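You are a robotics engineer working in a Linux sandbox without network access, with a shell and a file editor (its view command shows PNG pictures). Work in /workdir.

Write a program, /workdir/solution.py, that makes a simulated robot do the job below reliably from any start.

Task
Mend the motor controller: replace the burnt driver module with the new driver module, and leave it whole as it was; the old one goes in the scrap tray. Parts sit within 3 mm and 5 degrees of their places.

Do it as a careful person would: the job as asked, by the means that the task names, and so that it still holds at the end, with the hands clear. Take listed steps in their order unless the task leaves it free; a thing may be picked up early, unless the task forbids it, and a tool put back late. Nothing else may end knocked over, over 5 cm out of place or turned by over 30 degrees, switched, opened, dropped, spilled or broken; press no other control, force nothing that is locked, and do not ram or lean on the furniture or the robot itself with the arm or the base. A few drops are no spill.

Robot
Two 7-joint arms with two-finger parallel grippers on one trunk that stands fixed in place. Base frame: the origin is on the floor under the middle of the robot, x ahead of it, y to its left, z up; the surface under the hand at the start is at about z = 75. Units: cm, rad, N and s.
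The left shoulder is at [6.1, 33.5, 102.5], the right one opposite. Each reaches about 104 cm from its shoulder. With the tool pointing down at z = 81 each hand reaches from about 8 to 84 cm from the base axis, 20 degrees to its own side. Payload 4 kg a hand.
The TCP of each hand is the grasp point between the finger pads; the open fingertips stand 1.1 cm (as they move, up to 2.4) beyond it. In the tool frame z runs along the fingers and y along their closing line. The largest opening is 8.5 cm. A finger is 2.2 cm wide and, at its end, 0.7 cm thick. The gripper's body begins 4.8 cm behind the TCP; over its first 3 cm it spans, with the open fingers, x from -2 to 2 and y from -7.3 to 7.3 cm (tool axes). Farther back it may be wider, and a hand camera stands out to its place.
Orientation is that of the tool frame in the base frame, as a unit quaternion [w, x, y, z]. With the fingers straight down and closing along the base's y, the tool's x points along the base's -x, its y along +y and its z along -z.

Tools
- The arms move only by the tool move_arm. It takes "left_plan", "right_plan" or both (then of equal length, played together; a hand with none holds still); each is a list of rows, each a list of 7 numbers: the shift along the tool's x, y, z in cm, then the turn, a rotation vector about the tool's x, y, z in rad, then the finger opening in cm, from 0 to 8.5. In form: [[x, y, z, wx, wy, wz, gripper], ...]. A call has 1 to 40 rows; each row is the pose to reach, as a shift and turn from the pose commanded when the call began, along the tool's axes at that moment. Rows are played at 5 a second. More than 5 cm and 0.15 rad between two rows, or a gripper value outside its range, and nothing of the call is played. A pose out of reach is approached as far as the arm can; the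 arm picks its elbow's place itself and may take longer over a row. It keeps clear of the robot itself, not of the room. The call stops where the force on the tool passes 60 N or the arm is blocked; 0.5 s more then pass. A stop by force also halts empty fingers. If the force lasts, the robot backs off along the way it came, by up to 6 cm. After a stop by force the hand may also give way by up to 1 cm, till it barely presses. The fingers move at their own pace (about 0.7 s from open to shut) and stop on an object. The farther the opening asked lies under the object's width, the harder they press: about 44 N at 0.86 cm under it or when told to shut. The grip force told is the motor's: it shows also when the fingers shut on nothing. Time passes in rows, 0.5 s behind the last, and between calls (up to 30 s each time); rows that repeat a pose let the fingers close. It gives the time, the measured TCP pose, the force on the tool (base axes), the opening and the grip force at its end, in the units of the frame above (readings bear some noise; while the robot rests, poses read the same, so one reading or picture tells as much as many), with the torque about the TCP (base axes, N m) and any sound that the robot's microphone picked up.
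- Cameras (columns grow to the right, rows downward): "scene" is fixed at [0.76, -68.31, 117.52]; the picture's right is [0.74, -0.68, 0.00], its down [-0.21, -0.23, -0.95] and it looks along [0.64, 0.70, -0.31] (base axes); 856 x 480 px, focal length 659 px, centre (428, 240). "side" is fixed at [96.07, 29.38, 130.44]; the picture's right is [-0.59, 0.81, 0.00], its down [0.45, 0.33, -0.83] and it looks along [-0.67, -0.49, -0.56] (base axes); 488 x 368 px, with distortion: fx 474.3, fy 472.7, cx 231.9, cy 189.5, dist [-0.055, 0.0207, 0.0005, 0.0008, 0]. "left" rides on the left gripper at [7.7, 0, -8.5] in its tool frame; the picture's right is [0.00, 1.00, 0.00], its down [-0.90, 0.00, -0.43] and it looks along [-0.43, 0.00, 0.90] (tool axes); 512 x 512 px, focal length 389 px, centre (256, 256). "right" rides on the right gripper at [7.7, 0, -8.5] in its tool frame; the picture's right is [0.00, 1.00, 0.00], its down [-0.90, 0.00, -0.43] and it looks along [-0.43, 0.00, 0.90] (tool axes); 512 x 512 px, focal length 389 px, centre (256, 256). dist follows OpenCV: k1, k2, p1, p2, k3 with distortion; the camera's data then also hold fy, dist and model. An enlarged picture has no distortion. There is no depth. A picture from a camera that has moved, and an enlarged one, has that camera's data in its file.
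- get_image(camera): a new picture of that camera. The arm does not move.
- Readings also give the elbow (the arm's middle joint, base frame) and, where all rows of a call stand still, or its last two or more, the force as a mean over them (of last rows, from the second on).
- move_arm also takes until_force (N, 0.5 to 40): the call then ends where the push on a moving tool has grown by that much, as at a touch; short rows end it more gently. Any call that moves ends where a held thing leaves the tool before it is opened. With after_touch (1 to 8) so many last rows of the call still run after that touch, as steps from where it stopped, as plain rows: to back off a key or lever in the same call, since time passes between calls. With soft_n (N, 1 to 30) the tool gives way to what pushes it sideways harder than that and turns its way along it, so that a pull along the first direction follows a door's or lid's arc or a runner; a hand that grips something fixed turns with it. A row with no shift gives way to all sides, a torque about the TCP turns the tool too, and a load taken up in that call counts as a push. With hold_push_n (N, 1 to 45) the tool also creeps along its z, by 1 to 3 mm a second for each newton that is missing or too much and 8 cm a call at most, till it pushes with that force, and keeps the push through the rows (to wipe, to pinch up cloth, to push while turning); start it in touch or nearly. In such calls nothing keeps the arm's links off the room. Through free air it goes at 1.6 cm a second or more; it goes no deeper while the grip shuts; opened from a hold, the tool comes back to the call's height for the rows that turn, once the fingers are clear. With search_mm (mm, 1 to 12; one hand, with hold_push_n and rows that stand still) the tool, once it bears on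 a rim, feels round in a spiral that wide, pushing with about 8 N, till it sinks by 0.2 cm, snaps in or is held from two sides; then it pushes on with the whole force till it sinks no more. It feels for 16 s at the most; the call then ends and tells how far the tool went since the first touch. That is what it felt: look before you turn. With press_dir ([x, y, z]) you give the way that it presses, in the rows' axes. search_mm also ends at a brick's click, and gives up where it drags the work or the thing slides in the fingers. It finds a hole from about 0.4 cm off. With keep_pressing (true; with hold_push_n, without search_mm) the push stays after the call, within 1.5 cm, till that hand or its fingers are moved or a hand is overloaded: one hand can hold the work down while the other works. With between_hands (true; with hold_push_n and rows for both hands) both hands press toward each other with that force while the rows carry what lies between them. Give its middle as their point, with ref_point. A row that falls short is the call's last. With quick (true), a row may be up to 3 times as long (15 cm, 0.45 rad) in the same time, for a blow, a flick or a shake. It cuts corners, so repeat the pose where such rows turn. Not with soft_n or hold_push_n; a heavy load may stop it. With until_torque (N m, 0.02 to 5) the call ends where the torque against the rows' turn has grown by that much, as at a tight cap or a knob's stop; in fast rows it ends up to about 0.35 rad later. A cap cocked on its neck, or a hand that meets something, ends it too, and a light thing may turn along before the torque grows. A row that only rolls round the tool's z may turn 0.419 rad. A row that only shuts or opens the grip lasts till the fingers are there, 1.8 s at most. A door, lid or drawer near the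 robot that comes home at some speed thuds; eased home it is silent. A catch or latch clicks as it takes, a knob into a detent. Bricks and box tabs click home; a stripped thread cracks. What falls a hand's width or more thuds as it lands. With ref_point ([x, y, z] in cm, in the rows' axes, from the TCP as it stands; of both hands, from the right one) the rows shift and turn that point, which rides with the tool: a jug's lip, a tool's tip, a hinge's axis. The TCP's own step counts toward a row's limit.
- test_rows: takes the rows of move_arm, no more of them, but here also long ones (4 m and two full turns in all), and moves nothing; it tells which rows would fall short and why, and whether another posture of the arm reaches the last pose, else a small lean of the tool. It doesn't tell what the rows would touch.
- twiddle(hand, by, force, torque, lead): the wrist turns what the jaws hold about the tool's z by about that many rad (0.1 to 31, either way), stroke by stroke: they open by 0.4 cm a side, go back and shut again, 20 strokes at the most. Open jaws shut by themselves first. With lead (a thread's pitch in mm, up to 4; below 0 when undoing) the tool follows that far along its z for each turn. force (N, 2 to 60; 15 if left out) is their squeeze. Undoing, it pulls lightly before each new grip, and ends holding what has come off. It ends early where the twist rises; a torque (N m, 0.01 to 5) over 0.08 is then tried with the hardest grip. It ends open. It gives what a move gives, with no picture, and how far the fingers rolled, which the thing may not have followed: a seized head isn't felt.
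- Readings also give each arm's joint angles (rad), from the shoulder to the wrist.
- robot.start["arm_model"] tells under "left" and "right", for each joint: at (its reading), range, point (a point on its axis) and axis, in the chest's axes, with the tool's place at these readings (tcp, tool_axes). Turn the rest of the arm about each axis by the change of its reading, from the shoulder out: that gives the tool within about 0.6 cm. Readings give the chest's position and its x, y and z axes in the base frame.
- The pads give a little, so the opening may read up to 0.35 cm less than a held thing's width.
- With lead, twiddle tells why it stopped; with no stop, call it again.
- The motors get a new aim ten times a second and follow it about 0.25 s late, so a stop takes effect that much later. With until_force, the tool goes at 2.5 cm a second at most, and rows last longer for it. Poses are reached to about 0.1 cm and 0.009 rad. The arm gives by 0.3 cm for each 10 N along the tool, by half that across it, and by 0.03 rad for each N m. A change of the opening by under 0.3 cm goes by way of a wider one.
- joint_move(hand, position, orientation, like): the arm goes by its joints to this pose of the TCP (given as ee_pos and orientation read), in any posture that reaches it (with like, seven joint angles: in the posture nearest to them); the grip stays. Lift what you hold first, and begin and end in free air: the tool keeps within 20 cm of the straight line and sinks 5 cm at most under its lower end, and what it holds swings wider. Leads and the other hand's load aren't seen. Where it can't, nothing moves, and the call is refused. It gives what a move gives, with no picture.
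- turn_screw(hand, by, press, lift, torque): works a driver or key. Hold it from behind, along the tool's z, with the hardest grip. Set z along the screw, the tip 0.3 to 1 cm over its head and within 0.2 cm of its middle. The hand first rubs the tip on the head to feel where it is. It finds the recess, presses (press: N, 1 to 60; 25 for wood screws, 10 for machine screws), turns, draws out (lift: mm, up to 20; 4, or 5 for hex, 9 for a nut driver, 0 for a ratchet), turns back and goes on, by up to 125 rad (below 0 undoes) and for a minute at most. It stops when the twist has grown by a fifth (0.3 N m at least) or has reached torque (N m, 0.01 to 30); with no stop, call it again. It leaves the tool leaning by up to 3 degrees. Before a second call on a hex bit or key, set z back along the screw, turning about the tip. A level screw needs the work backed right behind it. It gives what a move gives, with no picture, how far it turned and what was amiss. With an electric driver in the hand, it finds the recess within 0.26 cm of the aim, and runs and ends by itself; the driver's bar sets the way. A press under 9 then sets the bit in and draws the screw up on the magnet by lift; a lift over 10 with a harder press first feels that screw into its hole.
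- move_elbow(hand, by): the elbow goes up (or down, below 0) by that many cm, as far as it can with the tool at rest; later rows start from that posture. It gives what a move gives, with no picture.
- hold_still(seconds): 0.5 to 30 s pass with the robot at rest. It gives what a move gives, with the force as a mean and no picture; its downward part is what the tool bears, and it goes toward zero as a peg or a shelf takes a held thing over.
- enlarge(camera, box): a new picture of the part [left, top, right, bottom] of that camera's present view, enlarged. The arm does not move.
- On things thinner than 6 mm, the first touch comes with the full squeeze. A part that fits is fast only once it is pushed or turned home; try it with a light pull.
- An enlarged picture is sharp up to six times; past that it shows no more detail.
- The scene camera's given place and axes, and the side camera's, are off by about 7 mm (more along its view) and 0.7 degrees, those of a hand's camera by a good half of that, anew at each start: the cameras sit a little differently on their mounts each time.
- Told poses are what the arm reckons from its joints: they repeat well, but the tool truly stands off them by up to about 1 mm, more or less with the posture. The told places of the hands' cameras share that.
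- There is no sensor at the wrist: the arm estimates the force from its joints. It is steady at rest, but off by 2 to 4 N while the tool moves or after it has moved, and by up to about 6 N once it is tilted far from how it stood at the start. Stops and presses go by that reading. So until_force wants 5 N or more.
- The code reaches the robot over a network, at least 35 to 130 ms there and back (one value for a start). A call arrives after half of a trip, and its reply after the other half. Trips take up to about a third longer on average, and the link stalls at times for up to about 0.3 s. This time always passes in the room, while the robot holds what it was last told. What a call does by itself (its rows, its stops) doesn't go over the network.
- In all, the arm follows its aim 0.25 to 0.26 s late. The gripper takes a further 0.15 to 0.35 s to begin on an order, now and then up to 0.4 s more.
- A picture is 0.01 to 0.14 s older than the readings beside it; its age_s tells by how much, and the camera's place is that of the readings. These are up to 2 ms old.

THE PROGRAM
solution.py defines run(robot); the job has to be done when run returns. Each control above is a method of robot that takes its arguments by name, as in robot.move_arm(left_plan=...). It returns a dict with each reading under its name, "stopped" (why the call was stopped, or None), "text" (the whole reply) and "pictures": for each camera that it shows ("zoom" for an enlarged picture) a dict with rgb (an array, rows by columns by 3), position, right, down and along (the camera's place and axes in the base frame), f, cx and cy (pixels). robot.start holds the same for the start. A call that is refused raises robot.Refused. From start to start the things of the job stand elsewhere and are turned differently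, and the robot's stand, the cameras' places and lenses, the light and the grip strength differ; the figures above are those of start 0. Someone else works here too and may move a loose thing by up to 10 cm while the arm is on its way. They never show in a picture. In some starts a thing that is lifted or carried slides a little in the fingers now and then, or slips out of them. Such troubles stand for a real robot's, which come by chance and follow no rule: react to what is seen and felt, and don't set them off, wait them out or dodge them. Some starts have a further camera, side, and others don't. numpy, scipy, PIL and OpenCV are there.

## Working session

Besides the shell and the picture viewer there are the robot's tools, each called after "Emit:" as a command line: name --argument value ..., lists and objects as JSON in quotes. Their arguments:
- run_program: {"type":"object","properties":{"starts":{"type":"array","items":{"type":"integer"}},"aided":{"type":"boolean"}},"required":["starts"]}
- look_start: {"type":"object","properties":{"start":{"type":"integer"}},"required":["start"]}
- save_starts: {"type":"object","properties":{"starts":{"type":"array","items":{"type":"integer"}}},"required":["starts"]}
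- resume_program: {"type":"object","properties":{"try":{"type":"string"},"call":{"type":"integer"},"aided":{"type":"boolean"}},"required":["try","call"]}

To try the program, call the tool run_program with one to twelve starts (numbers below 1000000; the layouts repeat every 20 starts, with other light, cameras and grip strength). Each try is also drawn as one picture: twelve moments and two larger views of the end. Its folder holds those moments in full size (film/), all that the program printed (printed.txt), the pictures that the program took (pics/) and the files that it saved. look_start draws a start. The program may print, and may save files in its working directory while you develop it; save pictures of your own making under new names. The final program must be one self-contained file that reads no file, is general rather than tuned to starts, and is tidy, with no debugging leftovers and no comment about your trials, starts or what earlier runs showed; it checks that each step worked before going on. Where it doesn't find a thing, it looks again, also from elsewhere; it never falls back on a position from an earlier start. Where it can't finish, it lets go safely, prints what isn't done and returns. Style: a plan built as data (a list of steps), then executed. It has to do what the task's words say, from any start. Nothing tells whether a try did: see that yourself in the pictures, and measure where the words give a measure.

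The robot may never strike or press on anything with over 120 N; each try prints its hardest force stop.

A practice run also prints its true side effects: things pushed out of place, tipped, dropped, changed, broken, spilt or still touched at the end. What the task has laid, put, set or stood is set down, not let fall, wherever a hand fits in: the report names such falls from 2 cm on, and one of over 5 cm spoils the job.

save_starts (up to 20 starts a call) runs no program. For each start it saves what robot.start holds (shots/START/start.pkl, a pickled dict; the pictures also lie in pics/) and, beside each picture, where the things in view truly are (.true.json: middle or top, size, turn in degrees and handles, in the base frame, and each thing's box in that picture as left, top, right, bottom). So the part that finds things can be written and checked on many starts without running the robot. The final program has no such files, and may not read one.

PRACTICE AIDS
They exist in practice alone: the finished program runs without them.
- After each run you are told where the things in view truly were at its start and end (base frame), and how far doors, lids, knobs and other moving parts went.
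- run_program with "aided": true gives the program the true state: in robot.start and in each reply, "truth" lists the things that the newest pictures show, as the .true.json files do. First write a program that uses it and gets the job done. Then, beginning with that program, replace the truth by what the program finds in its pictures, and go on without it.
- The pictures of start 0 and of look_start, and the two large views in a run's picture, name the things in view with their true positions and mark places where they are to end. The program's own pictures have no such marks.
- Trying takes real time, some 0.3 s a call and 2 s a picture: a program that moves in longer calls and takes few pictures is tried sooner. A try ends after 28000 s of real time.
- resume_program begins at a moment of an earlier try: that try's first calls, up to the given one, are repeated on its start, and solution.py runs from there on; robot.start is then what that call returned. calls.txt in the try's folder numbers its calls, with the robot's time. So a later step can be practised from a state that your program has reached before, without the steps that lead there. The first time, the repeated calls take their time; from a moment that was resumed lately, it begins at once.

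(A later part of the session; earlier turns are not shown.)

```bash
cd /workdir; cat > summ.py <<'E'
import json,glob,pickle,sys
for s in range(20):
    th={}
    for f in glob.glob(f'shots/{s}/pics/*.true.json'):
        cam=f.split('_')[-1].split('.')[0]
        for t in json.load(open(f))['things']:
            th.setdefault(t['name'],[t,[]])[1].append(cam[:2])
    d=pickle.load(open(f'shots/{s}/start.pkl','rb'))
    print('==',s,d['left_ee_pos'],d['right_ee_pos'],d['chest position'],d['chest axes'][0],list(d['pictures']), d['pictures']['scene']['position'], d['pictures']['left']['f'],d['pictures']['right']['f'])
    for n in ['motor controller','clear guard','heat sink','burnt driver module','new driver module','module pad','scrap tray']:
        if n in th:
            t,c=th.pop(n); print('   ',n,t['centre'],t['size'],t['yaw'],t['tilt'],t['foot_top_z'],c)
        else: print('   ',n,'MISSING')
    print('    others',[(n,t[0].get('centre')) for n,t in th.items()])
E
python3 summ.py
```

```text
== 0 [52.52, 13.95, 102.09] [43.46, -32.65, 106.14] [-0.0, -0.0, 102.48] [1.0, -0.0004, 0.0] ['scene', 'right', 'left', 'side'] [  0.76 -68.31 117.52] 388.9 388.9
    motor controller [51.5, -6.5, 77.5] [15.0, 10.0, 5.0] -90.0 0 [75.0, 80.0] ['si', 'sc', 'ri', 'le']
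    clear guard [51.5, -6.5, 79.1] [9.0, 5.6, 4.5] -90.0 0 [76.9, 81.4] ['si', 'sc', 'ri', 'le']
    heat sink [51.5, -6.5, 79.7] [7.2, 3.2, 2.1] -90.0 0 [78.7, 80.8] ['si', 'sc', 'ri', 'le']
    burnt driver module [51.5, -6.5, 77.8] [4.0, 3.0, 1.8] -90.0 0 [76.9, 78.7] ['si', 'sc', 'ri', 'le']
    new driver module [59.9, -29.6, 75.9] [4.0, 3.0, 1.8] -176.0 0 [75.0, 76.7] ['si', 'sc', 'ri', 'le']
    module pad [52.0, -20.0, 75.3] [5.0, 5.0, 0.6] -90.0 0 [75.0, 75.6] ['si', 'sc', 'ri', 'le']
    scrap tray [47.1, 7.9, 76.0] [8.5, 10.0, 2.0] -101.0 0 [75.0, 77.0] ['si', 'sc', 'ri', 'le']
    others [('scrap', None), ('magnifying glass', [72.0, 15.0, 75.9]), ('debug plug', [66.0, 42.0, 76.2]), ('solder wire dispenser', [63.5, -47.8, 75.8]), ('controller board', [72.0, -35.0, 75.8]), ('knurled nut', [72.0, 42.0, 75.7]), ('black needle probe', [65.9, 48.6, 78.3]), ('green needle probe', [70.1, 48.6, 78.3])]
== 1 [49.52, 22.55, 105.48] [51.0, -18.72, 99.46] [0.0, -0.0, 102.47] [1.0, -0.0004, 0.0] ['scene', 'right', 'left', 'side'] [ 98.98  42.14 119.48] 388.9 388.9
    motor controller [51.5, -1.5, 77.5] [15.0, 10.0, 5.0] -90.0 0 [75.0, 80.0] ['si', 'sc', 'ri', 'le']
    clear guard [51.5, -1.5, 79.1] [9.0, 5.6, 4.5] -90.0 0 [76.9, 81.4] ['si', 'sc', 'ri', 'le']
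    heat sink [51.5, -1.5, 79.7] [7.2, 3.2, 2.1] -90.0 0 [78.7, 80.8] ['si', 'sc', 'ri', 'le']
    burnt driver module [51.5, -1.5, 77.8] [4.0, 3.0, 1.8] -90.0 0 [76.9, 78.7] ['si', 'sc', 'ri', 'le']
    new driver module [59.4, -13.6, 75.9] [4.0, 3.0, 1.8] -51.0 0 [75.0, 76.7] ['si', 'sc', 'ri', 'le']
    module pad [52.0, -15.0, 75.3] [5.0, 5.0, 0.6] -90.0 0 [75.0, 75.6] ['si', 'sc', 'ri', 'le']
    scrap tray [49.4, 17.7, 76.0] [8.5, 10.0, 2.0] -82.0 0 [75.0, 77.0] ['si', 'sc', 'ri', 'le']
    others [('scrap', None), ('controller board', [72.0, -30.0, 75.8]), ('cross screwdriver', [74.0, -11.5, 76.5]), ('magnifying glass', [72.0, 20.0, 75.9]), ('solder wire dispenser', [63.5, -42.8, 75.8]), ('antistatic brush', [82.2, -19.0, 75.6]), ('sensor board', [72.0, -43.0, 75.6]), ('debug plug', [66.0, 47.0, 76.2]), ('black needle probe', [65.9, 53.6, 78.3])]
== 2 [42.76, 16.9, 107.81] [43.68, -14.29, 108.39] [-0.0, 0.02, 102.48] [1.0, -0.0004, 0.0] ['scene', 'right', 'left', 'side'] [  4.85 -62.68 108.9 ] 388.9 388.9
    motor controller [61.5, 3.5, 77.5] [15.0, 10.0, 5.0] -90.0 0 [75.0, 80.0] ['si', 'sc', 'ri', 'le']
    clear guard [61.5, 3.5, 79.1] [9.0, 5.6, 4.5] -90.0 0 [76.9, 81.4] ['si', 'sc', 'ri', 'le']
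    heat sink [61.5, 3.5, 79.7] [7.2, 3.2, 2.1] -90.0 0 [78.7, 80.8] ['si', 'sc', 'ri', 'le']
    burnt driver module [61.5, 3.5, 77.8] [4.0, 3.0, 1.8] -90.0 0 [76.9, 78.7] ['si', 'sc', 'ri', 'le']
    new driver module [55.8, -20.7, 75.9] [4.0, 3.0, 1.8] 154.0 0 [75.0, 76.7] ['si', 'sc', 'ri', 'le']
    module pad [62.0, -10.0, 75.3] [5.0, 5.0, 0.6] -90.0 0 [75.0, 75.6] ['si', 'sc', 'ri', 'le']
    scrap tray [61.8, 21.0, 76.0] [8.5, 10.0, 2.0] -105.0 0 [75.0, 77.0] ['si', 'sc', 'ri', 'le']
    others [('scrap', None)]
== 3 [48.9, 39.35, 100.66] [51.7, -16.68, 102.5] [-0.01, 0.0, 102.48] [1.0, -0.0004, 0.0] ['scene', 'right', 'left', 'side'] [100.77  38.69 129.2 ] 388.9 388.9
    motor controller [56.5, 8.5, 77.5] [15.0, 10.0, 5.0] -90.0 0 [75.0, 80.0] ['si', 'sc', 'ri', 'le']
    clear guard [56.5, 8.5, 79.1] [9.0, 5.6, 4.5] -90.0 0 [76.9, 81.4] ['si', 'sc', 'ri', 'le']
    heat sink [56.5, 8.5, 79.7] [7.2, 3.2, 2.1] -90.0 0 [78.7, 80.8] ['si', 'sc', 'ri', 'le']
    burnt driver module [56.5, 8.5, 77.8] [4.0, 3.0, 1.8] -90.0 0 [76.9, 78.7] ['si', 'sc', 'ri', 'le']
    new driver module [43.9, 2.3, 75.9] [4.0, 3.0, 1.8] -1.0 0 [75.0, 76.7] ['si', 'sc', 'ri', 'le']
    module pad [57.0, -5.0, 75.3] [5.0, 5.0, 0.6] -90.0 0 [75.0, 75.6] ['si', 'sc', 'ri', 'le']
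    scrap tray [54.6, 22.9, 76.0] [8.5, 10.0, 2.0] -80.0 0 [75.0, 77.0] ['si', 'sc', 'ri', 'le']
    others [('scrap', None), ('solder wire dispenser', [68.5, -32.8, 75.8]), ('magnifying glass', [77.0, 30.0, 75.9]), ('controller board', [77.0, -20.0, 75.8]), ('black needle probe', [70.9, 63.6, 78.3]), ('sensor board', [77.0, -33.0, 75.6]), ('knurled nut', [77.0, 57.0, 75.7]), ('cross screwdriver', [79.0, -1.5, 76.5]), ('antistatic brush', [87.2, -9.0, 75.6])]
== 4 [47.82, 25.8, 101.45] [43.94, -13.52, 107.22] [0.0, 0.0, 102.47] [1.0, -0.0004, 0.0] ['scene', 'right', 'left', 'side'] [ 90.88   3.36 131.08] 388.9 388.9
    motor controller [46.5, -1.5, 77.5] [15.0, 10.0, 5.0] -90.0 0 [75.0, 80.0] ['si', 'sc', 'ri', 'le']
    clear guard [46.5, -1.5, 79.1] [9.0, 5.6, 4.5] -90.0 0 [76.9, 81.4] ['si', 'sc', 'ri', 'le']
    heat sink [46.5, -1.5, 79.7] [7.2, 3.2, 2.1] -90.0 0 [78.7, 80.8] ['si', 'sc', 'ri', 'le']
    burnt driver module [46.5, -1.5, 77.8] [4.0, 3.0, 1.8] -90.0 0 [76.9, 78.7] ['si', 'sc', 'ri', 'le']
    new driver module [33.2, -8.5, 75.9] [4.0, 3.0, 1.8] 121.0 0 [75.0, 76.7] ['si', 'sc', 'ri', 'le']
    module pad [47.0, -15.0, 75.3] [5.0, 5.0, 0.6] -90.0 0 [75.0, 75.6] ['si', 'sc', 'ri', 'le']
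    scrap tray [38.1, 13.9, 76.0] [8.5, 10.0, 2.0] -116.0 0 [75.0, 77.0] ['si', 'sc', 'ri', 'le']
    others [('scrap', None), ('magnifying glass', [67.0, 20.0, 75.9]), ('debug plug', [61.0, 47.0, 76.2]), ('knurled nut', [67.0, 47.0, 75.7]), ('cross screwdriver', [69.0, -11.5, 76.5]), ('controller board', [67.0, -30.0, 75.8]), ('probe holder', [63.0, 59.0, 76.9]), ('nest screw', [72.0, 53.6, 76.2])]
== 5 [50.05, 21.18, 105.37] [49.41, -22.64, 105.09] [-0.01, -0.0, 102.5] [1.0, -0.0004, 0.0] ['scene', 'right', 'left', 'side'] [ 14.58  72.02 105.17] 388.9 388.9
    motor controller [51.5, -1.5, 77.5] [15.0, 10.0, 5.0] -90.0 0 [75.0, 80.0] ['si', 'sc', 'ri', 'le']
    clear guard [51.5, -1.5, 79.1] [9.0, 5.6, 4.5] -90.0 0 [76.9, 81.4] ['si', 'sc', 'ri', 'le']
    heat sink [51.5, -1.5, 79.7] [7.2, 3.2, 2.1] -90.0 0 [78.7, 80.8] ['si', 'sc', 'ri', 'le']
    burnt driver module [51.5, -1.5, 77.8] [4.0, 3.0, 1.8] -90.0 0 [76.9, 78.7] ['si', 'sc', 'ri', 'le']
    new driver module [40.6, -9.8, 75.9] [4.0, 3.0, 1.8] -106.0 0 [75.0, 76.7] ['si', 'sc', 'ri', 'le']
    module pad [52.0, -15.0, 75.3] [5.0, 5.0, 0.6] -90.0 0 [75.0, 75.6] ['si', 'sc', 'ri', 'le']
    scrap tray [46.3, 14.3, 76.0] [8.5, 10.0, 2.0] -115.0 0 [75.0, 77.0] ['si', 'sc', 'ri', 'le']
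    others [('scrap', None), ('magnifying glass', [72.0, 20.0, 75.9]), ('controller board', [72.0, -30.0, 75.8]), ('solder wire dispenser', [63.5, -42.8, 75.8]), ('cross screwdriver', [74.0, -11.5, 76.5]), ('debug plug', [66.0, 47.0, 76.2]), ('sensor board', [72.0, -43.0, 75.6]), ('antistatic brush', [82.2, -19.0, 75.6]), ('knurled nut', [72.0, 47.0, 75.7])]
== 6 [50.81, 19.22, 102.68] [47.81, -25.85, 107.61] [0.01, 0.0, 102.48] [1.0, -0.0004, 0.0] ['scene', 'right', 'left', 'side'] [113.39  -9.72 119.63] 388.9 388.9
    motor controller [56.5, -1.5, 77.5] [15.0, 10.0, 5.0] -90.0 0 [75.0, 80.0] ['si', 'sc', 'ri', 'le']
    clear guard [56.5, -1.5, 79.1] [9.0, 5.6, 4.5] -90.0 0 [76.9, 81.4] ['si', 'sc', 'ri', 'le']
    heat sink [56.5, -1.5, 79.7] [7.2, 3.2, 2.1] -90.0 0 [78.7, 80.8] ['si', 'sc', 'ri', 'le']
    burnt driver module [56.5, -1.5, 77.8] [4.0, 3.0, 1.8] -90.0 0 [76.9, 78.7] ['si', 'sc', 'ri', 'le']
    new driver module [45.0, -13.4, 76.3] [4.0, 3.0, 1.8] -58.0 17 [74.7, 77.9] ['si', 'sc', 'ri', 'le']
    module pad [45.2, -10.3, 75.3] [5.0, 5.0, 0.6] -93.0 0 [75.0, 75.6] ['si', 'sc', 'ri', 'le']
    scrap tray [53.1, 15.6, 76.0] [8.5, 10.0, 2.0] -85.0 0 [75.0, 77.0] ['si', 'sc', 'ri', 'le']
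    others [('scrap', None), ('magnifying glass', [77.0, 20.0, 75.9]), ('solder wire dispenser', [68.5, -42.8, 75.8]), ('debug plug', [71.0, 47.0, 76.2]), ('controller board', [77.0, -30.0, 75.8])]
== 7 [51.8, 16.3, 103.06] [52.02, -35.38, 103.32] [0.0, -0.01, 102.48] [1.0, -0.0004, 0.0] ['scene', 'right', 'left', 'side'] [106.67  13.79 133.54] 388.9 388.9
    motor controller [51.5, -11.5, 77.5] [15.0, 10.0, 5.0] -90.0 0 [75.0, 80.0] ['si', 'sc', 'ri', 'le']
    clear guard [51.5, -11.5, 79.1] [9.0, 5.6, 4.5] -90.0 0 [76.9, 81.4] ['si', 'sc', 'ri', 'le']
    heat sink [51.5, -11.5, 79.7] [7.2, 3.2, 2.1] -90.0 0 [78.7, 80.8] ['si', 'sc', 'ri', 'le']
    burnt driver module [51.5, -11.5, 77.8] [4.0, 3.0, 1.8] -90.0 0 [76.9, 78.7] ['si', 'sc', 'ri', 'le']
    new driver module [69.8, -15.2, 75.9] [4.0, 3.0, 1.8] -8.0 0 [75.0, 76.7] ['si', 'sc', 'ri', 'le']
    module pad [52.0, -25.0, 75.3] [5.0, 5.0, 0.6] -90.0 0 [75.0, 75.6] ['si', 'sc', 'ri', 'le']
    scrap tray [46.8, 3.5, 76.0] [8.5, 10.0, 2.0] -83.0 0 [75.0, 77.0] ['si', 'sc', 'ri', 'le']
    others [('scrap', None), ('magnifying glass', [72.0, 10.0, 75.9]), ('controller board', [72.0, -40.0, 75.8]), ('solder wire dispenser', [63.5, -52.8, 75.8]), ('debug plug', [66.0, 37.0, 76.2]), ('cross screwdriver', [74.0, -21.5, 76.5]), ('black needle probe', [65.9, 43.6, 78.3]), ('sensor board', [72.0, -53.0, 75.6]), ('knurled nut', [72.0, 37.0, 75.7])]
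== 8 [53.69, 8.36, 100.96] [46.58, -27.89, 101.64] [0.0, 0.01, 102.47] [1.0, -0.0004, 0.0] ['scene', 'right', 'left', 'side'] [104.89  11.49 133.77] 388.9 388.9
    motor controller [56.5, -11.5, 77.5] [15.0, 10.0, 5.0] -90.0 0 [75.0, 80.0] ['si', 'sc', 'ri', 'le']
    clear guard [56.5, -11.5, 79.1] [9.0, 5.6, 4.5] -90.0 0 [76.9, 81.4] ['si', 'sc', 'ri', 'le']
    heat sink [56.5, -11.5, 79.7] [7.2, 3.2, 2.1] -90.0 0 [78.7, 80.8] ['si', 'sc', 'ri', 'le']
    burnt driver module [56.5, -11.5, 77.8] [4.0, 3.0, 1.8] -90.0 0 [76.9, 78.7] ['si', 'sc', 'ri', 'le']
    new driver module [65.0, -28.2, 75.9] [4.0, 3.0, 1.8] -105.0 0 [75.0, 76.7] ['si', 'sc', 'ri', 'le']
    module pad [57.0, -25.0, 75.3] [5.0, 5.0, 0.6] -90.0 0 [75.0, 75.6] ['si', 'sc', 'ri', 'le']
    scrap tray [50.0, 2.6, 76.0] [8.5, 10.0, 2.0] -98.0 0 [75.0, 77.0] ['si', 'sc', 'ri', 'le']
    others [('scrap', None), ('magnifying glass', [77.0, 10.0, 75.9]), ('debug plug', [71.0, 37.0, 76.2]), ('controller board', [77.0, -40.0, 75.8]), ('cross screwdriver', [79.0, -21.5, 76.5]), ('solder wire dispenser', [68.5, -52.8, 75.8]), ('knurled nut', [77.0, 37.0, 75.7])]
== 9 [43.42, 15.12, 108.44] [50.16, -21.01, 105.29] [-0.02, -0.0, 102.49] [1.0, -0.0004, 0.0] ['scene', 'right', 'left', 'side'] [118.12  30.64 105.69] 388.9 388.9
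    motor controller [61.5, -1.5, 77.5] [15.0, 10.0, 5.0] -90.0 0 [75.0, 80.0] ['si', 'sc', 'ri', 'le']
    clear guard [61.5, -1.5, 79.1] [9.0, 5.6, 4.5] -90.0 0 [76.9, 81.4] ['si', 'sc', 'ri', 'le']
    heat sink [61.5, -1.5, 79.7] [7.2, 3.2, 2.1] -90.0 0 [78.7, 80.8] ['si', 'sc', 'ri', 'le']
    burnt driver module [61.5, -1.5, 77.8] [4.0, 3.0, 1.8] -90.0 0 [76.9, 78.7] ['si', 'sc', 'ri', 'le']
    new driver module [59.6, -16.7, 76.2] [4.0, 3.0, 1.8] 75.0 34 [74.6, 77.7] ['si', 'sc', 'ri', 'le']
    module pad [63.3, -16.7, 75.3] [5.0, 5.0, 0.6] -83.0 0 [75.0, 75.6] ['si', 'sc', 'ri', 'le']
    scrap tray [58.3, 17.7, 76.0] [8.5, 10.0, 2.0] -70.0 0 [75.0, 77.0] ['si', 'sc', 'ri', 'le']
    others [('scrap', None), ('solder wire dispenser', [73.5, -42.8, 75.8]), ('controller board', [82.0, -30.0, 75.8])]
== 10 [49.08, 23.33, 103.98] [42.77, -16.83, 106.35] [-0.0, 0.0, 102.48] [1.0, -0.0004, 0.0] ['scene', 'right', 'left', 'side'] [ 83.23  31.03 143.12] 388.9 388.9
    motor controller [46.5, -1.5, 77.5] [15.0, 10.0, 5.0] -90.0 0 [75.0, 80.0] ['si', 'sc', 'ri', 'le']
    clear guard [46.5, -1.5, 79.1] [9.0, 5.6, 4.5] -90.0 0 [76.9, 81.4] ['si', 'sc', 'ri', 'le']
    heat sink [46.5, -1.5, 79.7] [7.2, 3.2, 2.1] -90.0 0 [78.7, 80.8] ['si', 'sc', 'ri', 'le']
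    burnt driver module [46.5, -1.5, 77.8] [4.0, 3.0, 1.8] -90.0 0 [76.9, 78.7] ['si', 'sc', 'ri', 'le']
    new driver module [49.5, -22.9, 75.9] [4.0, 3.0, 1.8] -76.0 0 [75.0, 76.7] ['si', 'sc', 'ri', 'le']
    module pad [47.0, -15.0, 75.3] [5.0, 5.0, 0.6] -90.0 0 [75.0, 75.6] ['si', 'sc', 'ri', 'le']
    scrap tray [45.3, 14.3, 76.0] [8.5, 10.0, 2.0] -59.0 0 [75.0, 77.0] ['si', 'sc', 'ri', 'le']
    others [('scrap', None), ('magnifying glass', [67.0, 20.0, 75.9]), ('debug plug', [61.0, 47.0, 76.2]), ('knurled nut', [67.0, 47.0, 75.7]), ('cross screwdriver', [69.0, -11.5, 76.5]), ('controller board', [67.0, -30.0, 75.8]), ('solder wire dispenser', [58.5, -42.8, 75.8])]
== 11 [43.58, 14.69, 110.12] [47.87, -25.77, 107.36] [0.02, -0.01, 102.48] [1.0, -0.0004, 0.0] ['scene', 'right', 'left', 'side'] [ 95.96  15.03 137.11] 388.9 388.9
    motor controller [46.5, -6.5, 77.5] [15.0, 10.0, 5.0] -90.0 0 [75.0, 80.0] ['si', 'sc', 'ri', 'le']
    clear guard [46.5, -6.5, 79.1] [9.0, 5.6, 4.5] -90.0 0 [76.9, 81.4] ['si', 'sc', 'ri', 'le']
    heat sink [46.5, -6.5, 79.7] [7.2, 3.2, 2.1] -90.0 0 [78.7, 80.8] ['si', 'sc', 'ri', 'le']
    burnt driver module [46.5, -6.5, 77.8] [4.0, 3.0, 1.8] -90.0 0 [76.9, 78.7] ['si', 'sc', 'ri', 'le']
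    new driver module [58.1, -9.1, 75.9] [4.0, 3.0, 1.8] -82.0 0 [75.0, 76.7] ['si', 'sc', 'ri', 'le']
    module pad [47.0, -20.0, 75.3] [5.0, 5.0, 0.6] -90.0 0 [75.0, 75.6] ['si', 'sc', 'ri', 'le']
    scrap tray [44.9, 12.2, 76.0] [8.5, 10.0, 2.0] -98.0 0 [75.0, 77.0] ['si', 'sc', 'ri', 'le']
    others [('scrap', None), ('controller board', [67.0, -35.0, 75.8]), ('cross screwdriver', [69.0, -16.5, 76.5]), ('magnifying glass', [67.0, 15.0, 75.9]), ('solder wire dispenser', [58.5, -47.8, 75.8]), ('antistatic brush', [77.2, -24.0, 75.6]), ('sensor board', [67.0, -48.0, 75.6])]
== 12 [44.63, 11.01, 108.57] [45.79, -29.15, 103.81] [-0.0, 0.01, 102.48] [1.0, -0.0004, 0.0] ['scene', 'right', 'left', 'side'] [104.08 -33.93 123.21] 388.9 388.9
    motor controller [46.5, -6.5, 77.5] [15.0, 10.0, 5.0] -90.0 0 [75.0, 80.0] ['si', 'sc', 'ri', 'le']
    clear guard [46.5, -6.5, 79.1] [9.0, 5.6, 4.5] -90.0 0 [76.9, 81.4] ['si', 'sc', 'ri', 'le']
    heat sink [46.5, -6.5, 79.7] [7.2, 3.2, 2.1] -90.0 0 [78.7, 80.8] ['si', 'sc', 'ri', 'le']
    burnt driver module [46.5, -6.5, 77.8] [4.0, 3.0, 1.8] -90.0 0 [76.9, 78.7] ['si', 'sc', 'ri', 'le']
    new driver module [58.6, -8.5, 75.9] [4.0, 3.0, 1.8] -175.0 0 [75.0, 76.7] ['si', 'sc', 'ri', 'le']
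    module pad [47.0, -20.0, 75.3] [5.0, 5.0, 0.6] -90.0 0 [75.0, 75.6] ['si', 'sc', 'ri', 'le']
    scrap tray [47.1, 8.7, 76.0] [8.5, 10.0, 2.0] -107.0 0 [75.0, 77.0] ['si', 'sc', 'ri', 'le']
    others [('scrap', None), ('controller board', [67.0, -35.0, 75.8]), ('solder wire dispenser', [58.5, -47.8, 75.8]), ('magnifying glass', [67.0, 15.0, 75.9]), ('cross screwdriver', [69.0, -16.5, 76.5]), ('sensor board', [67.0, -48.0, 75.6]), ('antistatic brush', [77.2, -24.0, 75.6])]
== 13 [46.72, 27.83, 102.88] [37.5, -3.34, 106.14] [-0.0, -0.01, 102.45] [1.0, -0.0004, 0.0] ['scene', 'right', 'left', 'side'] [ -7.39  77.1  113.56] 388.9 388.9
    motor controller [46.5, 8.5, 77.5] [15.0, 10.0, 5.0] -90.0 0 [75.0, 80.0] ['si', 'sc', 'ri', 'le']
    clear guard [46.5, 8.5, 79.1] [9.0, 5.6, 4.5] -90.0 0 [76.9, 81.4] ['si', 'sc', 'ri', 'le']
    heat sink [46.5, 8.5, 79.7] [7.2, 3.2, 2.1] -90.0 0 [78.7, 80.8] ['si', 'sc', 'ri', 'le']
    burnt driver module [46.5, 8.5, 77.8] [4.0, 3.0, 1.8] -90.0 0 [76.9, 78.7] ['si', 'sc', 'ri', 'le']
    new driver module [32.9, 0.2, 75.9] [4.0, 3.0, 1.8] -108.0 0 [75.0, 76.7] ['si', 'sc', 'ri', 'le']
    module pad [47.0, -5.0, 75.3] [5.0, 5.0, 0.6] -90.0 0 [75.0, 75.6] ['si', 'sc', 'ri', 'le']
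    scrap tray [44.5, 26.7, 76.0] [8.5, 10.0, 2.0] -91.0 0 [75.0, 77.0] ['si', 'sc', 'ri', 'le']
    others [('scrap', None), ('magnifying glass', [67.0, 30.0, 75.9]), ('cross screwdriver', [69.0, -1.5, 76.5]), ('knurled nut', [67.0, 57.0, 75.7])]
== 14 [45.58, 6.17, 110.21] [46.05, -40.98, 100.38] [0.0, 0.0, 102.49] [1.0, -0.0004, 0.0] ['scene', 'right', 'left', 'side'] [ 73.86  53.83 109.04] 388.9 388.9
    motor controller [46.5, -11.5, 77.5] [15.0, 10.0, 5.0] -90.0 0 [75.0, 80.0] ['si', 'sc', 'ri', 'le']
    clear guard [46.5, -11.5, 79.1] [9.0, 5.6, 4.5] -90.0 0 [76.9, 81.4] ['si', 'sc', 'ri', 'le']
    heat sink [46.5, -11.5, 79.7] [7.2, 3.2, 2.1] -90.0 0 [78.7, 80.8] ['si', 'sc', 'ri', 'le']
    burnt driver module [46.5, -11.5, 77.8] [4.0, 3.0, 1.8] -90.0 0 [76.9, 78.7] ['si', 'sc', 'ri', 'le']
    new driver module [56.5, -35.0, 75.9] [4.0, 3.0, 1.8] 15.0 0 [75.0, 76.7] ['si', 'sc', 'ri', 'le']
    module pad [47.0, -25.0, 75.3] [5.0, 5.0, 0.6] -90.0 0 [75.0, 75.6] ['si', 'sc', 'ri', 'le']
    scrap tray [49.7, 5.8, 76.0] [8.5, 10.0, 2.0] -87.0 0 [75.0, 77.0] ['si', 'sc', 'ri', 'le']
    others [('scrap', None), ('solder wire dispenser', [58.5, -52.8, 75.8]), ('controller board', [67.0, -40.0, 75.8]), ('sensor board', [67.0, -53.0, 75.6]), ('cross screwdriver', [69.0, -21.5, 76.5]), ('fume extractor switch', [80.3, -56.3, 88.3]), ('magnifying glass', [67.0, 10.0, 75.9]), ('antistatic brush', [77.2, -29.0, 75.6]), ('extractor rotor', [82.8, -52.0, 81.5])]
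== 15 [43.45, 15.08, 107.83] [52.03, -27.33, 99.24] [0.0, -0.0, 102.48] [1.0, 0.0, 0.0] ['scene', 'right', 'left', 'side'] [115.9   18.27 118.46] 388.9 388.9
    motor controller [61.5, -6.5, 77.5] [15.0, 10.0, 5.0] -90.0 0 [75.0, 80.0] ['si', 'sc', 'ri', 'le']
    clear guard [61.5, -6.5, 79.1] [9.0, 5.6, 4.5] -90.0 0 [76.9, 81.4] ['si', 'sc', 'ri', 'le']
    heat sink [61.5, -6.5, 79.7] [7.2, 3.2, 2.1] -90.0 0 [78.7, 80.8] ['si', 'sc', 'ri', 'le']
    burnt driver module [61.5, -6.5, 77.8] [4.0, 3.0, 1.8] -90.0 0 [76.9, 78.7] ['si', 'sc', 'ri', 'le']
    new driver module [70.6, -9.5, 75.9] [4.0, 3.0, 1.8] -164.0 0 [75.0, 76.7] ['si', 'sc', 'ri', 'le']
    module pad [62.0, -20.0, 75.3] [5.0, 5.0, 0.6] -90.0 0 [75.0, 75.6] ['si', 'sc', 'ri', 'le']
    scrap tray [57.0, 8.2, 76.0] [8.5, 10.0, 2.0] -75.0 0 [75.0, 77.0] ['si', 'sc', 'ri', 'le']
    others [('scrap', None), ('solder wire dispenser', [73.6, -47.7, 75.8]), ('controller board', [82.0, -35.0, 75.8]), ('cross screwdriver', [84.0, -16.5, 76.5]), ('sensor board', [82.0, -48.0, 75.6])]
== 16 [51.91, 16.16, 100.45] [47.83, -25.81, 99.32] [-0.0, 0.0, 102.47] [1.0, -0.0004, 0.0] ['scene', 'right', 'left', 'side'] [ 16.47  57.48 119.57] 388.9 388.9
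    motor controller [56.5, -11.5, 77.5] [15.0, 10.0, 5.0] -90.0 0 [75.0, 80.0] ['si', 'sc', 'ri', 'le']
    clear guard [56.5, -11.5, 79.1] [9.0, 5.6, 4.5] -90.0 0 [76.9, 81.4] ['si', 'sc', 'ri', 'le']
    heat sink [56.5, -11.5, 79.7] [7.2, 3.2, 2.1] -90.0 0 [78.7, 80.8] ['si', 'sc', 'ri', 'le']
    burnt driver module [56.5, -11.5, 77.8] [4.0, 3.0, 1.8] -90.0 0 [76.9, 78.7] ['si', 'sc', 'ri', 'le']
    new driver module [64.3, -24.7, 75.9] [4.0, 3.0, 1.8] 103.0 0 [75.0, 76.7] ['si', 'sc', 'ri', 'le']
    module pad [57.0, -25.0, 75.3] [5.0, 5.0, 0.6] -90.0 0 [75.0, 75.6] ['si', 'sc', 'ri', 'le']
    scrap tray [53.9, 4.8, 76.0] [8.5, 10.0, 2.0] -111.0 0 [75.0, 77.0] ['si', 'sc', 'ri', 'le']
    others [('scrap', None), ('magnifying glass', [77.0, 10.0, 75.9]), ('debug plug', [71.0, 37.0, 76.2]), ('black needle probe', [70.9, 43.6, 78.3]), ('cross screwdriver', [79.0, -21.5, 76.5]), ('controller board', [77.0, -40.0, 75.8]), ('knurled nut', [77.0, 37.0, 75.7]), ('green needle probe', [75.1, 43.6, 78.3]), ('yellow needle probe', [70.9, 47.2, 78.3])]
== 17 [42.97, 16.41, 107.7] [48.02, -25.53, 104.67] [0.0, 0.0, 102.47] [1.0, -0.0004, 0.0] ['scene', 'right', 'left', 'side'] [ 84.62  52.65 118.39] 388.9 388.9
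    motor controller [46.5, -6.5, 77.5] [15.0, 10.0, 5.0] -90.0 0 [75.0, 80.0] ['si', 'sc', 'ri', 'le']
    clear guard [46.5, -6.5, 79.1] [9.0, 5.6, 4.5] -90.0 0 [76.9, 81.4] ['si', 'sc', 'ri', 'le']
    heat sink [46.5, -6.5, 79.7] [7.2, 3.2, 2.1] -90.0 0 [78.7, 80.8] ['si', 'sc', 'ri', 'le']
    burnt driver module [46.5, -6.5, 77.8] [4.0, 3.0, 1.8] -90.0 0 [76.9, 78.7] ['si', 'sc', 'ri', 'le']
    new driver module [65.8, -3.6, 75.9] [4.0, 3.0, 1.8] 67.0 0 [75.0, 76.7] ['si', 'sc', 'ri', 'le']
    module pad [47.0, -20.0, 75.3] [5.0, 5.0, 0.6] -90.0 0 [75.0, 75.6] ['si', 'sc', 'ri', 'le']
    scrap tray [38.6, 9.1, 76.0] [8.5, 10.0, 2.0] -68.0 0 [75.0, 77.0] ['si', 'sc', 'ri', 'le']
    others [('scrap', None), ('controller board', [67.0, -35.0, 75.8]), ('cross screwdriver', [69.0, -16.5, 76.5]), ('magnifying glass', [67.0, 15.0, 75.9]), ('solder wire dispenser', [58.5, -47.8, 75.8]), ('antistatic brush', [77.2, -24.0, 75.6]), ('sensor board', [67.0, -48.0, 75.6]), ('debug plug', [61.0, 42.0, 76.2])]
== 18 [44.75, 30.81, 109.79] [45.74, -5.42, 101.58] [0.01, -0.01, 102.47] [1.0, -0.0004, 0.0] ['scene', 'right', 'left', 'side'] [ 93.8   58.34 113.03] 388.9 388.9
    motor controller [46.5, 8.5, 77.5] [15.0, 10.0, 5.0] -90.0 0 [75.0, 80.0] ['si', 'sc', 'ri', 'le']
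    clear guard [46.5, 8.5, 79.1] [9.0, 5.6, 4.5] -90.0 0 [76.9, 81.4] ['si', 'sc', 'ri', 'le']
    heat sink [46.5, 8.5, 79.7] [7.2, 3.2, 2.1] -90.0 0 [78.7, 80.8] ['si', 'sc', 'ri', 'le']
    burnt driver module [46.5, 8.5, 77.8] [4.0, 3.0, 1.8] -90.0 0 [76.9, 78.7] ['si', 'sc', 'ri', 'le']
    new driver module [60.9, 13.0, 75.9] [4.0, 3.0, 1.8] 29.0 0 [75.0, 76.7] ['si', 'sc', 'ri', 'le']
    module pad [47.0, -5.0, 75.3] [5.0, 5.0, 0.6] -90.0 0 [75.0, 75.6] ['si', 'sc', 'ri', 'le']
    scrap tray [46.9, 26.4, 76.0] [8.5, 10.0, 2.0] -85.0 0 [75.0, 77.0] ['si', 'sc', 'ri', 'le']
    others [('scrap', None), ('cross screwdriver', [69.0, -1.5, 76.5]), ('controller board', [67.0, -20.0, 75.8]), ('magnifying glass', [67.0, 30.0, 75.9]), ('antistatic brush', [77.2, -9.0, 75.6]), ('solder wire dispenser', [58.5, -32.8, 75.8]), ('sensor board', [67.0, -33.0, 75.6])]
== 19 [43.6, 14.56, 107.99] [49.42, -22.64, 103.5] [-0.0, 0.02, 102.47] [1.0, -0.0004, 0.0] ['scene', 'right', 'left', 'side'] [  9.77 -71.16 110.69] 388.9 388.9
    motor controller [51.5, -1.5, 77.5] [15.0, 10.0, 5.0] -90.0 0 [75.0, 80.0] ['si', 'sc', 'ri', 'le']
    clear guard [51.5, -1.5, 79.1] [9.0, 5.6, 4.5] -90.0 0 [76.9, 81.4] ['si', 'sc', 'ri', 'le']
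    heat sink [51.5, -1.5, 79.7] [7.2, 3.2, 2.1] -90.0 0 [78.7, 80.8] ['si', 'sc', 'ri', 'le']
    burnt driver module [51.5, -1.5, 77.8] [4.0, 3.0, 1.8] -90.0 0 [76.9, 78.7] ['si', 'sc', 'ri', 'le']
    new driver module [44.4, -16.9, 75.9] [4.0, 3.0, 1.8] -87.0 0 [75.0, 76.7] ['si', 'sc', 'ri', 'le']
    module pad [52.0, -15.0, 75.3] [5.0, 5.0, 0.6] -90.0 0 [75.0, 75.6] ['si', 'sc', 'ri', 'le']
    scrap tray [50.0, 17.2, 76.0] [8.5, 10.0, 2.0] -76.0 0 [75.0, 77.0] ['si', 'sc', 'ri', 'le']
    others [('scrap', None), ('controller board', [72.0, -30.0, 75.8]), ('solder wire dispenser', [63.5, -42.8, 75.8]), ('cross screwdriver', [74.0, -11.5, 76.5]), ('magnifying glass', [72.0, 20.0, 75.9]), ('sensor board', [72.0, -43.0, 75.6]), ('antistatic brush', [82.2, -19.0, 75.6])]
```

```bash
cd /workdir; mkdir -p dev; cat > dev/lib.py <<'E'
import numpy as np, cv2, json, pickle
from scipy.spatial.transform import Rotation as Rot

def down(yaw_deg, pitch=0.0, roll=0.0):
    """tool pointing down; yaw 0: closing along y. pitch>0 leans fingers toward the hand's forward"""
    return (Rot.from_euler('z', yaw_deg, degrees=True)*Rot.from_euler('x', roll, degrees=True)*Rot.from_euler('y', 180-pitch, degrees=True))

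class Bot:
    def __init__(s, robot):
        s.r = robot; s.last = robot.start
        s.cmd = {}
        s.grip = {}
        for h in ('left','right'):
            s.sync(h); s.grip[h] = min(8.5, s.last[h+'_finger_gap'])
        s.n=0
    def meas(s,h):
        q = s.last[h+'_orientation']
        return np.array(s.last[h+'_ee_pos'],float), Rot.from_quat([q[1],q[2],q[3],q[0]])
    def sync(s,h): s.cmd[h]=s.meas(h)
    def go(s,h,p=None,R=None,g=None,step=3.0,hold=0,say=False,**kw):
        p0,R0 = s.cmd[h]
        p = p0 if p is None else np.array(p,float); R = R0 if R is None else R
        g = s.grip[h] if g is None else g
        d = R0.inv().apply(p-p0); w = (R0.inv()*R).as_rotvec()
        n = int(max(1,np.ceil(np.linalg.norm(d)/step),np.ceil(np.linalg.norm(w)/0.13)))
        n=min(n,40-hold)
        rows = [[*(d*k/n),*(w*k/n),g] for k in range(1,n+1)]
        rows += [rows[-1]]*hold
        rows=[[float(x) for x in r] for r in rows]
        s.last = s.r.move_arm(**{h+'_plan':rows},**kw)
        s.grip[h]=g
        if s.last['stopped'] or 'hold_push_n' in kw or 'soft_n' in kw: s.sync(h)
        else: s.cmd[h]=(p,R)
        L=s.last
        m=s.meas(h)
        print('go',h,np.round(p,2),'g',g,'->',L[h+'_ee_pos'],'rerr',np.round((m[1]*R.inv()).as_rotvec(),3),'F',L[h+'_ft_force'],'T',L[h+'_wrist_torque'],'gap',L[h+'_finger_gap'],L[h+'_gripper_force'],L['stopped'],L['clock'])
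        if say: print(L['text'])
        return L
    def save(s,name,pic):
        pickle.dump(pic,open(name+'.pkl','wb'))
        cv2.imwrite(name+'.png',pic['rgb'][:,:,::-1])
    def shot(s,cam,name):
        r=s.r.get_image(camera=cam); s.truth=r.get('truth'); p=r['pictures'][cam]; s.save(name,p); return p
    def zoom(s,cam,pic,P,half,name):
        u=proj(pic,P); d=np.dot(np.array(P)-pic['position'],pic['along']); k=half*pic['f']/d
        H,W=pic['rgb'].shape[:2]
        box=[int(max(0,u[0]-k)),int(max(0,u[1]-k)),int(min(W,u[0]+k)),int(min(H,u[1]+k))]
        r=s.r.enlarge(camera=cam,box=box); z=r['pictures']['zoom']; s.save(name,z); return z
def proj(pic,P):
    d=np.array(P,float)-pic['position']; z=d@pic['along']
    return np.stack([pic['cx']+pic['f']*(d@pic['right'])/z, pic['cy']+pic.get('fy',pic['f'])*(d@pic['down'])/z],-1)
def things(reply):
    t=reply.get('truth')
    if t is None: return {}
    if isinstance(t,dict): t=t.get('things',t)
    return {x['name']:x for x in t}
E
cat > dev/e1.py <<'E'
def run(robot):
    b=Bot(robot)
    print(type(robot.start['truth']), str(robot.start['truth'])[:1500])
    C=np.array([51.5,-6.5,79.])
    b.go('left',[45,30,105])
    r=b.go('right',C+[0,0,9],down(0),say=True)
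    print(r.keys(), r['pictures'].keys())
    p=b.shot('right','a0'); b.zoom('right',p,C,6,'a0z')
    b.go('right',C+[-4,0,9],down(0,25))
    p=b.shot('right','a1'); b.zoom('right',p,C,6,'a1z')
    b.go('right',C+[0,-4,9],down(90,25))
    p=b.shot('right','a2'); b.zoom('right',p,C,6,'a2z')
    b.go('right',C+[3.3,0,9],down(0,-25))
    p=b.shot('right','a3'); b.zoom('right',p,C,6,'a3z')
    M=np.array([59.9,-29.6,76])
    b.go('right',M+[0,0,9],down(0))
    p=b.shot('right','m0'); b.zoom('right',p,M,3.5,'m0z')
    p=b.shot('scene','sc'); b.zoom('scene',p,C,8,'scz'); b.zoom('scene',p,M,5,'scm')
    p=b.shot('side','si'); b.zoom('side',p,C,8,'siz')
E
cat dev/lib.py dev/e1.py > solution.py
```

```text
(no output)
```

Emit:
run_program --starts '[0]' --aided true

```text
start 0: the program ran to its end; ended at 17 s after 21 calls; force stops 0; side effects: none; picture: runs/002_start0/film.png
truly, at the start (base frame, cm): heat sink middle [51.5, -6.5, 79.7], turned -90.0 degrees; new driver module middle [59.9, -29.6, 75.9], turned -176.0 degrees; clear guard middle [51.5, -6.5, 79.1], turned -90.0 degrees; burnt driver module middle [51.5, -6.5, 77.8], turned -90.0 degrees; scrap top [47.1, 7.9, 75.4], turned -101.0 degrees; scrap tray middle [47.1, 7.9, 76.0], turned -101.0 degrees; magnifying glass middle [72.0, 15.0, 75.9], turned -160.0 degrees; motor controller middle [51.5, -6.5, 77.5], turned -90.0 degrees; module pad middle [52.0, -20.0, 75.3], turned -90.0 degrees; debug plug middle [66.0, 42.0, 76.2], turned -90.0 degrees; solder wire dispenser middle [63.5, -47.8, 75.8], turned 2.0 degrees; controller board middle [72.0, -35.0, 75.8], turned -83.0 degrees; knurled nut middle [72.0, 42.0, 75.7], turned -90.0 degrees; black needle probe middle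 [65.9, 48.6, 78.3], turned -90.0 degrees; green needle probe middle [70.1, 48.6, 78.3], turned -90.0 degrees
truly, at the end (base frame, cm): heat sink middle [51.5, -6.5, 79.7], turned -90.0 degrees; new driver module middle [59.9, -29.6, 75.9], turned -176.0 degrees; clear guard middle [51.5, -6.5, 79.1], turned -90.0 degrees; burnt driver module middle [51.5, -6.5, 77.8], turned -90.0 degrees; scrap top [47.1, 7.9, 75.4], turned -101.0 degrees; module pad middle [52.0, -20.0, 75.3], turned -90.0 degrees; controller board middle [72.0, -35.0, 75.8], turned -83.0 degrees; solder wire dispenser middle [63.5, -47.8, 75.8], turned 2.0 degrees; motor controller middle [51.5, -6.5, 77.5], turned -90.0 degrees; cross screwdriver middle [74.0, -16.5, 76.5], turned -175.0 degrees; sensor board middle [72.0, -48.0, 75.6], turned -96.0 degrees; antistatic brush middle [82.2, -24.0, 75.6], turned -172.0 degrees; scrap tray middle [47.1, 7.9, 76.0], turned -101.0 degrees; extractor rotor middle [87.8, -47.0, 81.5], turned to 0.0 degrees (shut 0.0, open 360.0); debug plug middle [66.0, 42.0, 76.2], turned -90.0 degrees; fume extractor middle [88.5, -47.0, 82.4], turned -90.0 degrees
truly, parts that move: extractor rotor turns from 0 (shut) to 360 (open) degrees: 0 at the start, 0 to 0 on the way, 0 at the end
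, 'tilt': 0, 'foot_top_z': [75.0, 75.6]}, {'name': 'debug plug', 'centre': [66.0, 42.0, 76.2], 'size': [3.2, 1.4, 2.4], 'yaw': -90.0, 'tilt': 0, 'foot_top_z': [75.0, 77.3]}, {'name': 'solder wire dispenser', 'centre': [63.5, -47.8, 75.8], 'size': [1.6, 1.6, 12.5], 'yaw': 2.0, 'tilt': 90, 'foot_top_z': [74.7, 76.9]}, {'name': 'controll
go left [ 45.  30. 105.] g 8.5 -> [44.92, 30.05, 104.98] rerr [-0.002 -0.004  0.   ] F [1.6, -2.3, 1.3] T [0.39, 0.34, -0.05] gap 8.53 0.0 None 1.8
go right [51.5 -6.5 88. ] g 8.5 -> [51.48, -6.48, 87.93] rerr [ 0.     0.002 -0.002] F [-1.0, -0.5, 0.8] T [0.03, -0.28, -0.01] gap 8.53 0.0 None 4.7
clock: 4.7
left_ee_pos: [44.96, 30.02, 105.0]
left_orientation: [0.001, 0.001, 1.0, 0.0]
left_ft_force: [1.0, -1.3, 0.5]
left_wrist_torque: [0.19, 0.2, -0.12]
left_finger_gap: 8.53
left_gripper_force: 0.0
left_joint angles: [-0.314, 0.241, -0.494, 1.6, 0.117, 1.328, 2.948]
left_elbow: [15.09, 36.6, 143.38]
right_ee_pos: [51.48, -6.48, 87.93]
right_orientation: [-0.001, 0.001, 1.0, 0.0]
right_ft_force: [-1.0, -0.5, 0.8]
right_wrist_torque: [0.03, -0.28, -0.01]
right_finger_gap: 8.53
right_gripper_force: 0.0
right_joint angles: [-0.023, 0.963, -1.127, 1.436, 0.878, 1.295, 1.967]
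right_elbow: [40.21, -34.6, 127.0]
right joints allow a turn about the tool's z of: [6.283, -1.222]
chest position: [-0.0, -0.0, 102.48]
chest axes: [[1.0, 0.0001, 0.0], [-0.0001, 1.0, 0.0], [0.0, 0.0, 1.0]]
dict_keys(['stopped', 'text', 'clock', 'left_ee_pos', 'left_orientation', 'left_ft_force', 'left_wrist_torque', 'left_finger_gap', 'left_gripper_force', 'left_joint angles', 'left_elbow', 'right_ee_pos', 'right_orientation', 'right_ft_force', 'right_wrist_torque', 'right_finger_gap', 'right_gripper_force', 'right_joint angles', 'right_elbow', "right joints allow a turn about the tool's z of", 'chest position', 'chest axes', 'truth', 'pictures']) dict_keys([])
go right [47.5 -6.5 88. ] g 8.5 -> [47.53, -6.57, 87.96] rerr [-0.004 -0.001 -0.001] F [-0.4, -0.4, 0.6] T [0.07, -0.21, -0.01] gap 8.53 0.0 None 6.2
go right [ 51.5 -10.5  88. ] g 8.5 -> [50.99, -9.93, 87.95] rerr [-0.002  0.002 -0.224] F [-2.3, 0.4, 0.4] T [-0.15, -0.55, -0.03] gap 8.53 0.0 None 10.0
go right [54.8 -6.5 88. ] g 8.5 -> [55.05, -6.67, 88.02] rerr [-0.003 -0.002 -0.225] F [-0.6, -1.5, 0.2] T [0.08, -0.15, -0.03] gap 8.53 0.0 None 13.6
go right [ 59.9 -29.6  85. ] g 8.5 -> [54.76, -30.44, 84.96] rerr [ 0.     0.004 -0.222] F [-0.8, 0.9, 0.0] T [-0.02, -0.22, 0.12] gap 8.53 0.0 None 15.9
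```

```bash
cd /workdir; ls runs/002_start0 runs/002_start0/*/; cat runs/002_start0/calls.txt; head -c 1200 runs/002_start0/printed.txt; python3 -c "
import pickle
p=pickle.load(open('runs/002_start0/a0z.pkl','rb'));print({a:(b if a!='rgb' else b.shape) for a,b in p.items()})"
```

```text
runs/002_start0:
a0.pkl
a0.png
a0z.pkl
a0z.png
a1.pkl
a1.png
a1z.pkl
a1z.png
a2.pkl
a2.png
a2z.pkl
a2z.png
a3.pkl
a3.png
a3z.pkl
a3z.png
calls.txt
film
film.png
m0.pkl
m0.png
m0z.pkl
m0z.png
pics
printed.txt
sc.pkl
sc.png
scm.pkl
scm.png
scz.pkl
scz.png
si.pkl
si.png
siz.pkl
siz.png
solution.py

runs/002_start0/film/:
00_0s.png
01_0s.png
02_6s.png
03_6s.png
04_6s.png
05_14s.png
06_14s.png
07_16s.png
08_16s.png
09_16s.png
10_17s.png
11_17s.png

runs/002_start0/pics/:
000_left.json
000_left.png
000_right.json
000_right.png
000_scene.json
000_scene.png
000_side.json
000_side.png
003_right.json
003_right.png
004_zoom.json
004_zoom.png
007_right.json
007_right.png
008_zoom.json
008_zoom.png
010_right.json
010_right.png
011_zoom.json
011_zoom.png
014_right.json
014_right.png
015_zoom.json
015_zoom.png
017_right.json
017_right.png
018_zoom.json
018_zoom.png
019_scene.json
019_scene.png
020_zoom.json
020_zoom.png
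021_zoom.json
021_zoom.png
022_side.json
022_side.png
023_zoom.json
023_zoom.png
1 1.8 s move_arm
2 4.7 s move_arm
3 4.8 s get_image
4 4.8 s enlarge
5 6.2 s move_arm
6 6.3 s get_image
7 6.4 s enlarge
8 10.0 s move_arm
9 10.1 s get_image
10 10.2 s enlarge
11 13.6 s move_arm
12 13.6 s get_image
13 13.7 s enlarge
14 15.9 s move_arm
15 16.0 s get_image
16 16.1 s enlarge
17 16.1 s get_image
18 16.2 s enlarge
19 16.4 s enlarge
20 16.5 s get_image
21 16.6 s enlarge
<class 'list'> [{'name': 'heat sink', 'centre': [51.5, -6.5, 79.7], 'size': [7.2, 3.2, 2.1], 'yaw': -90.0, 'tilt': 0, 'foot_top_z': [78.7, 80.8]}, {'name': 'new driver module', 'centre': [59.9, -29.6, 75.9], 'size': [4.0, 3.0, 1.8], 'yaw': -176.0, 'tilt': 0, 'foot_top_z': [75.0, 76.7]}, {'name': 'clear guard', 'centre': [51.5, -6.5, 79.1], 'size': [9.0, 5.6, 4.5], 'yaw': -90.0, 'tilt': 0, 'foot_top_z': [76.9, 81.4]}, {'name': 'burnt driver module', 'centre': [51.5, -6.5, 77.8], 'size': [4.0, 3.0, 1.8], 'yaw': -90.0, 'tilt': 0, 'foot_top_z': [76.9, 78.7]}, {'name': 'scrap', 'top': [47.1, 7.9, 75.4], 'size': [7.9, 9.4], 'yaw': -101.0}, {'name': 'scrap tray', 'centre': [47.1, 7.9, 76.0], 'size': [8.5, 10.0, 2.0], 'yaw': -101.0, 'tilt': 0, 'foot_top_z': [75.0, 77.0]}, {'name': 'magnifying glass', 'centre': [72.0, 15.0, 75.9], 'size': [19.0, 8.3, 1.8], 'yaw': -160.0, 'tilt': 0, 'foot_top_z': [75.0, 76.8], 'handles': [[76.5, 16.6, 75.9]]}, {'name': 'motor controller', 'centre': [51.5, -6.5, 77.5], 'size': [15.0, 10.0, 5.0], 'yaw': -90.0, 'tilt': 0, 'foot_top_z': [75.0, 80.0]}, {'name': 'module pad', 'centre': [52.0, -20.0, 75.3], 'size': [5.0, 5.0, 0.6], 'yaw': -90.0, 'tilt': 0, 'foot_to{'position': array([43.82, -6.49, 96.39]), 'right': array([8.0e-04, 1.0e+00, 1.6e-03]), 'down': array([ 0.9029, -0.0014,  0.4299]), 'along':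 array([ 0.4299,  0.001 , -0.9029]), 'f': 809.5, 'cx': 258.1, 'cy': 279.9, 'age_s': 0.047, 'rgb': (512, 512, 3)}
```

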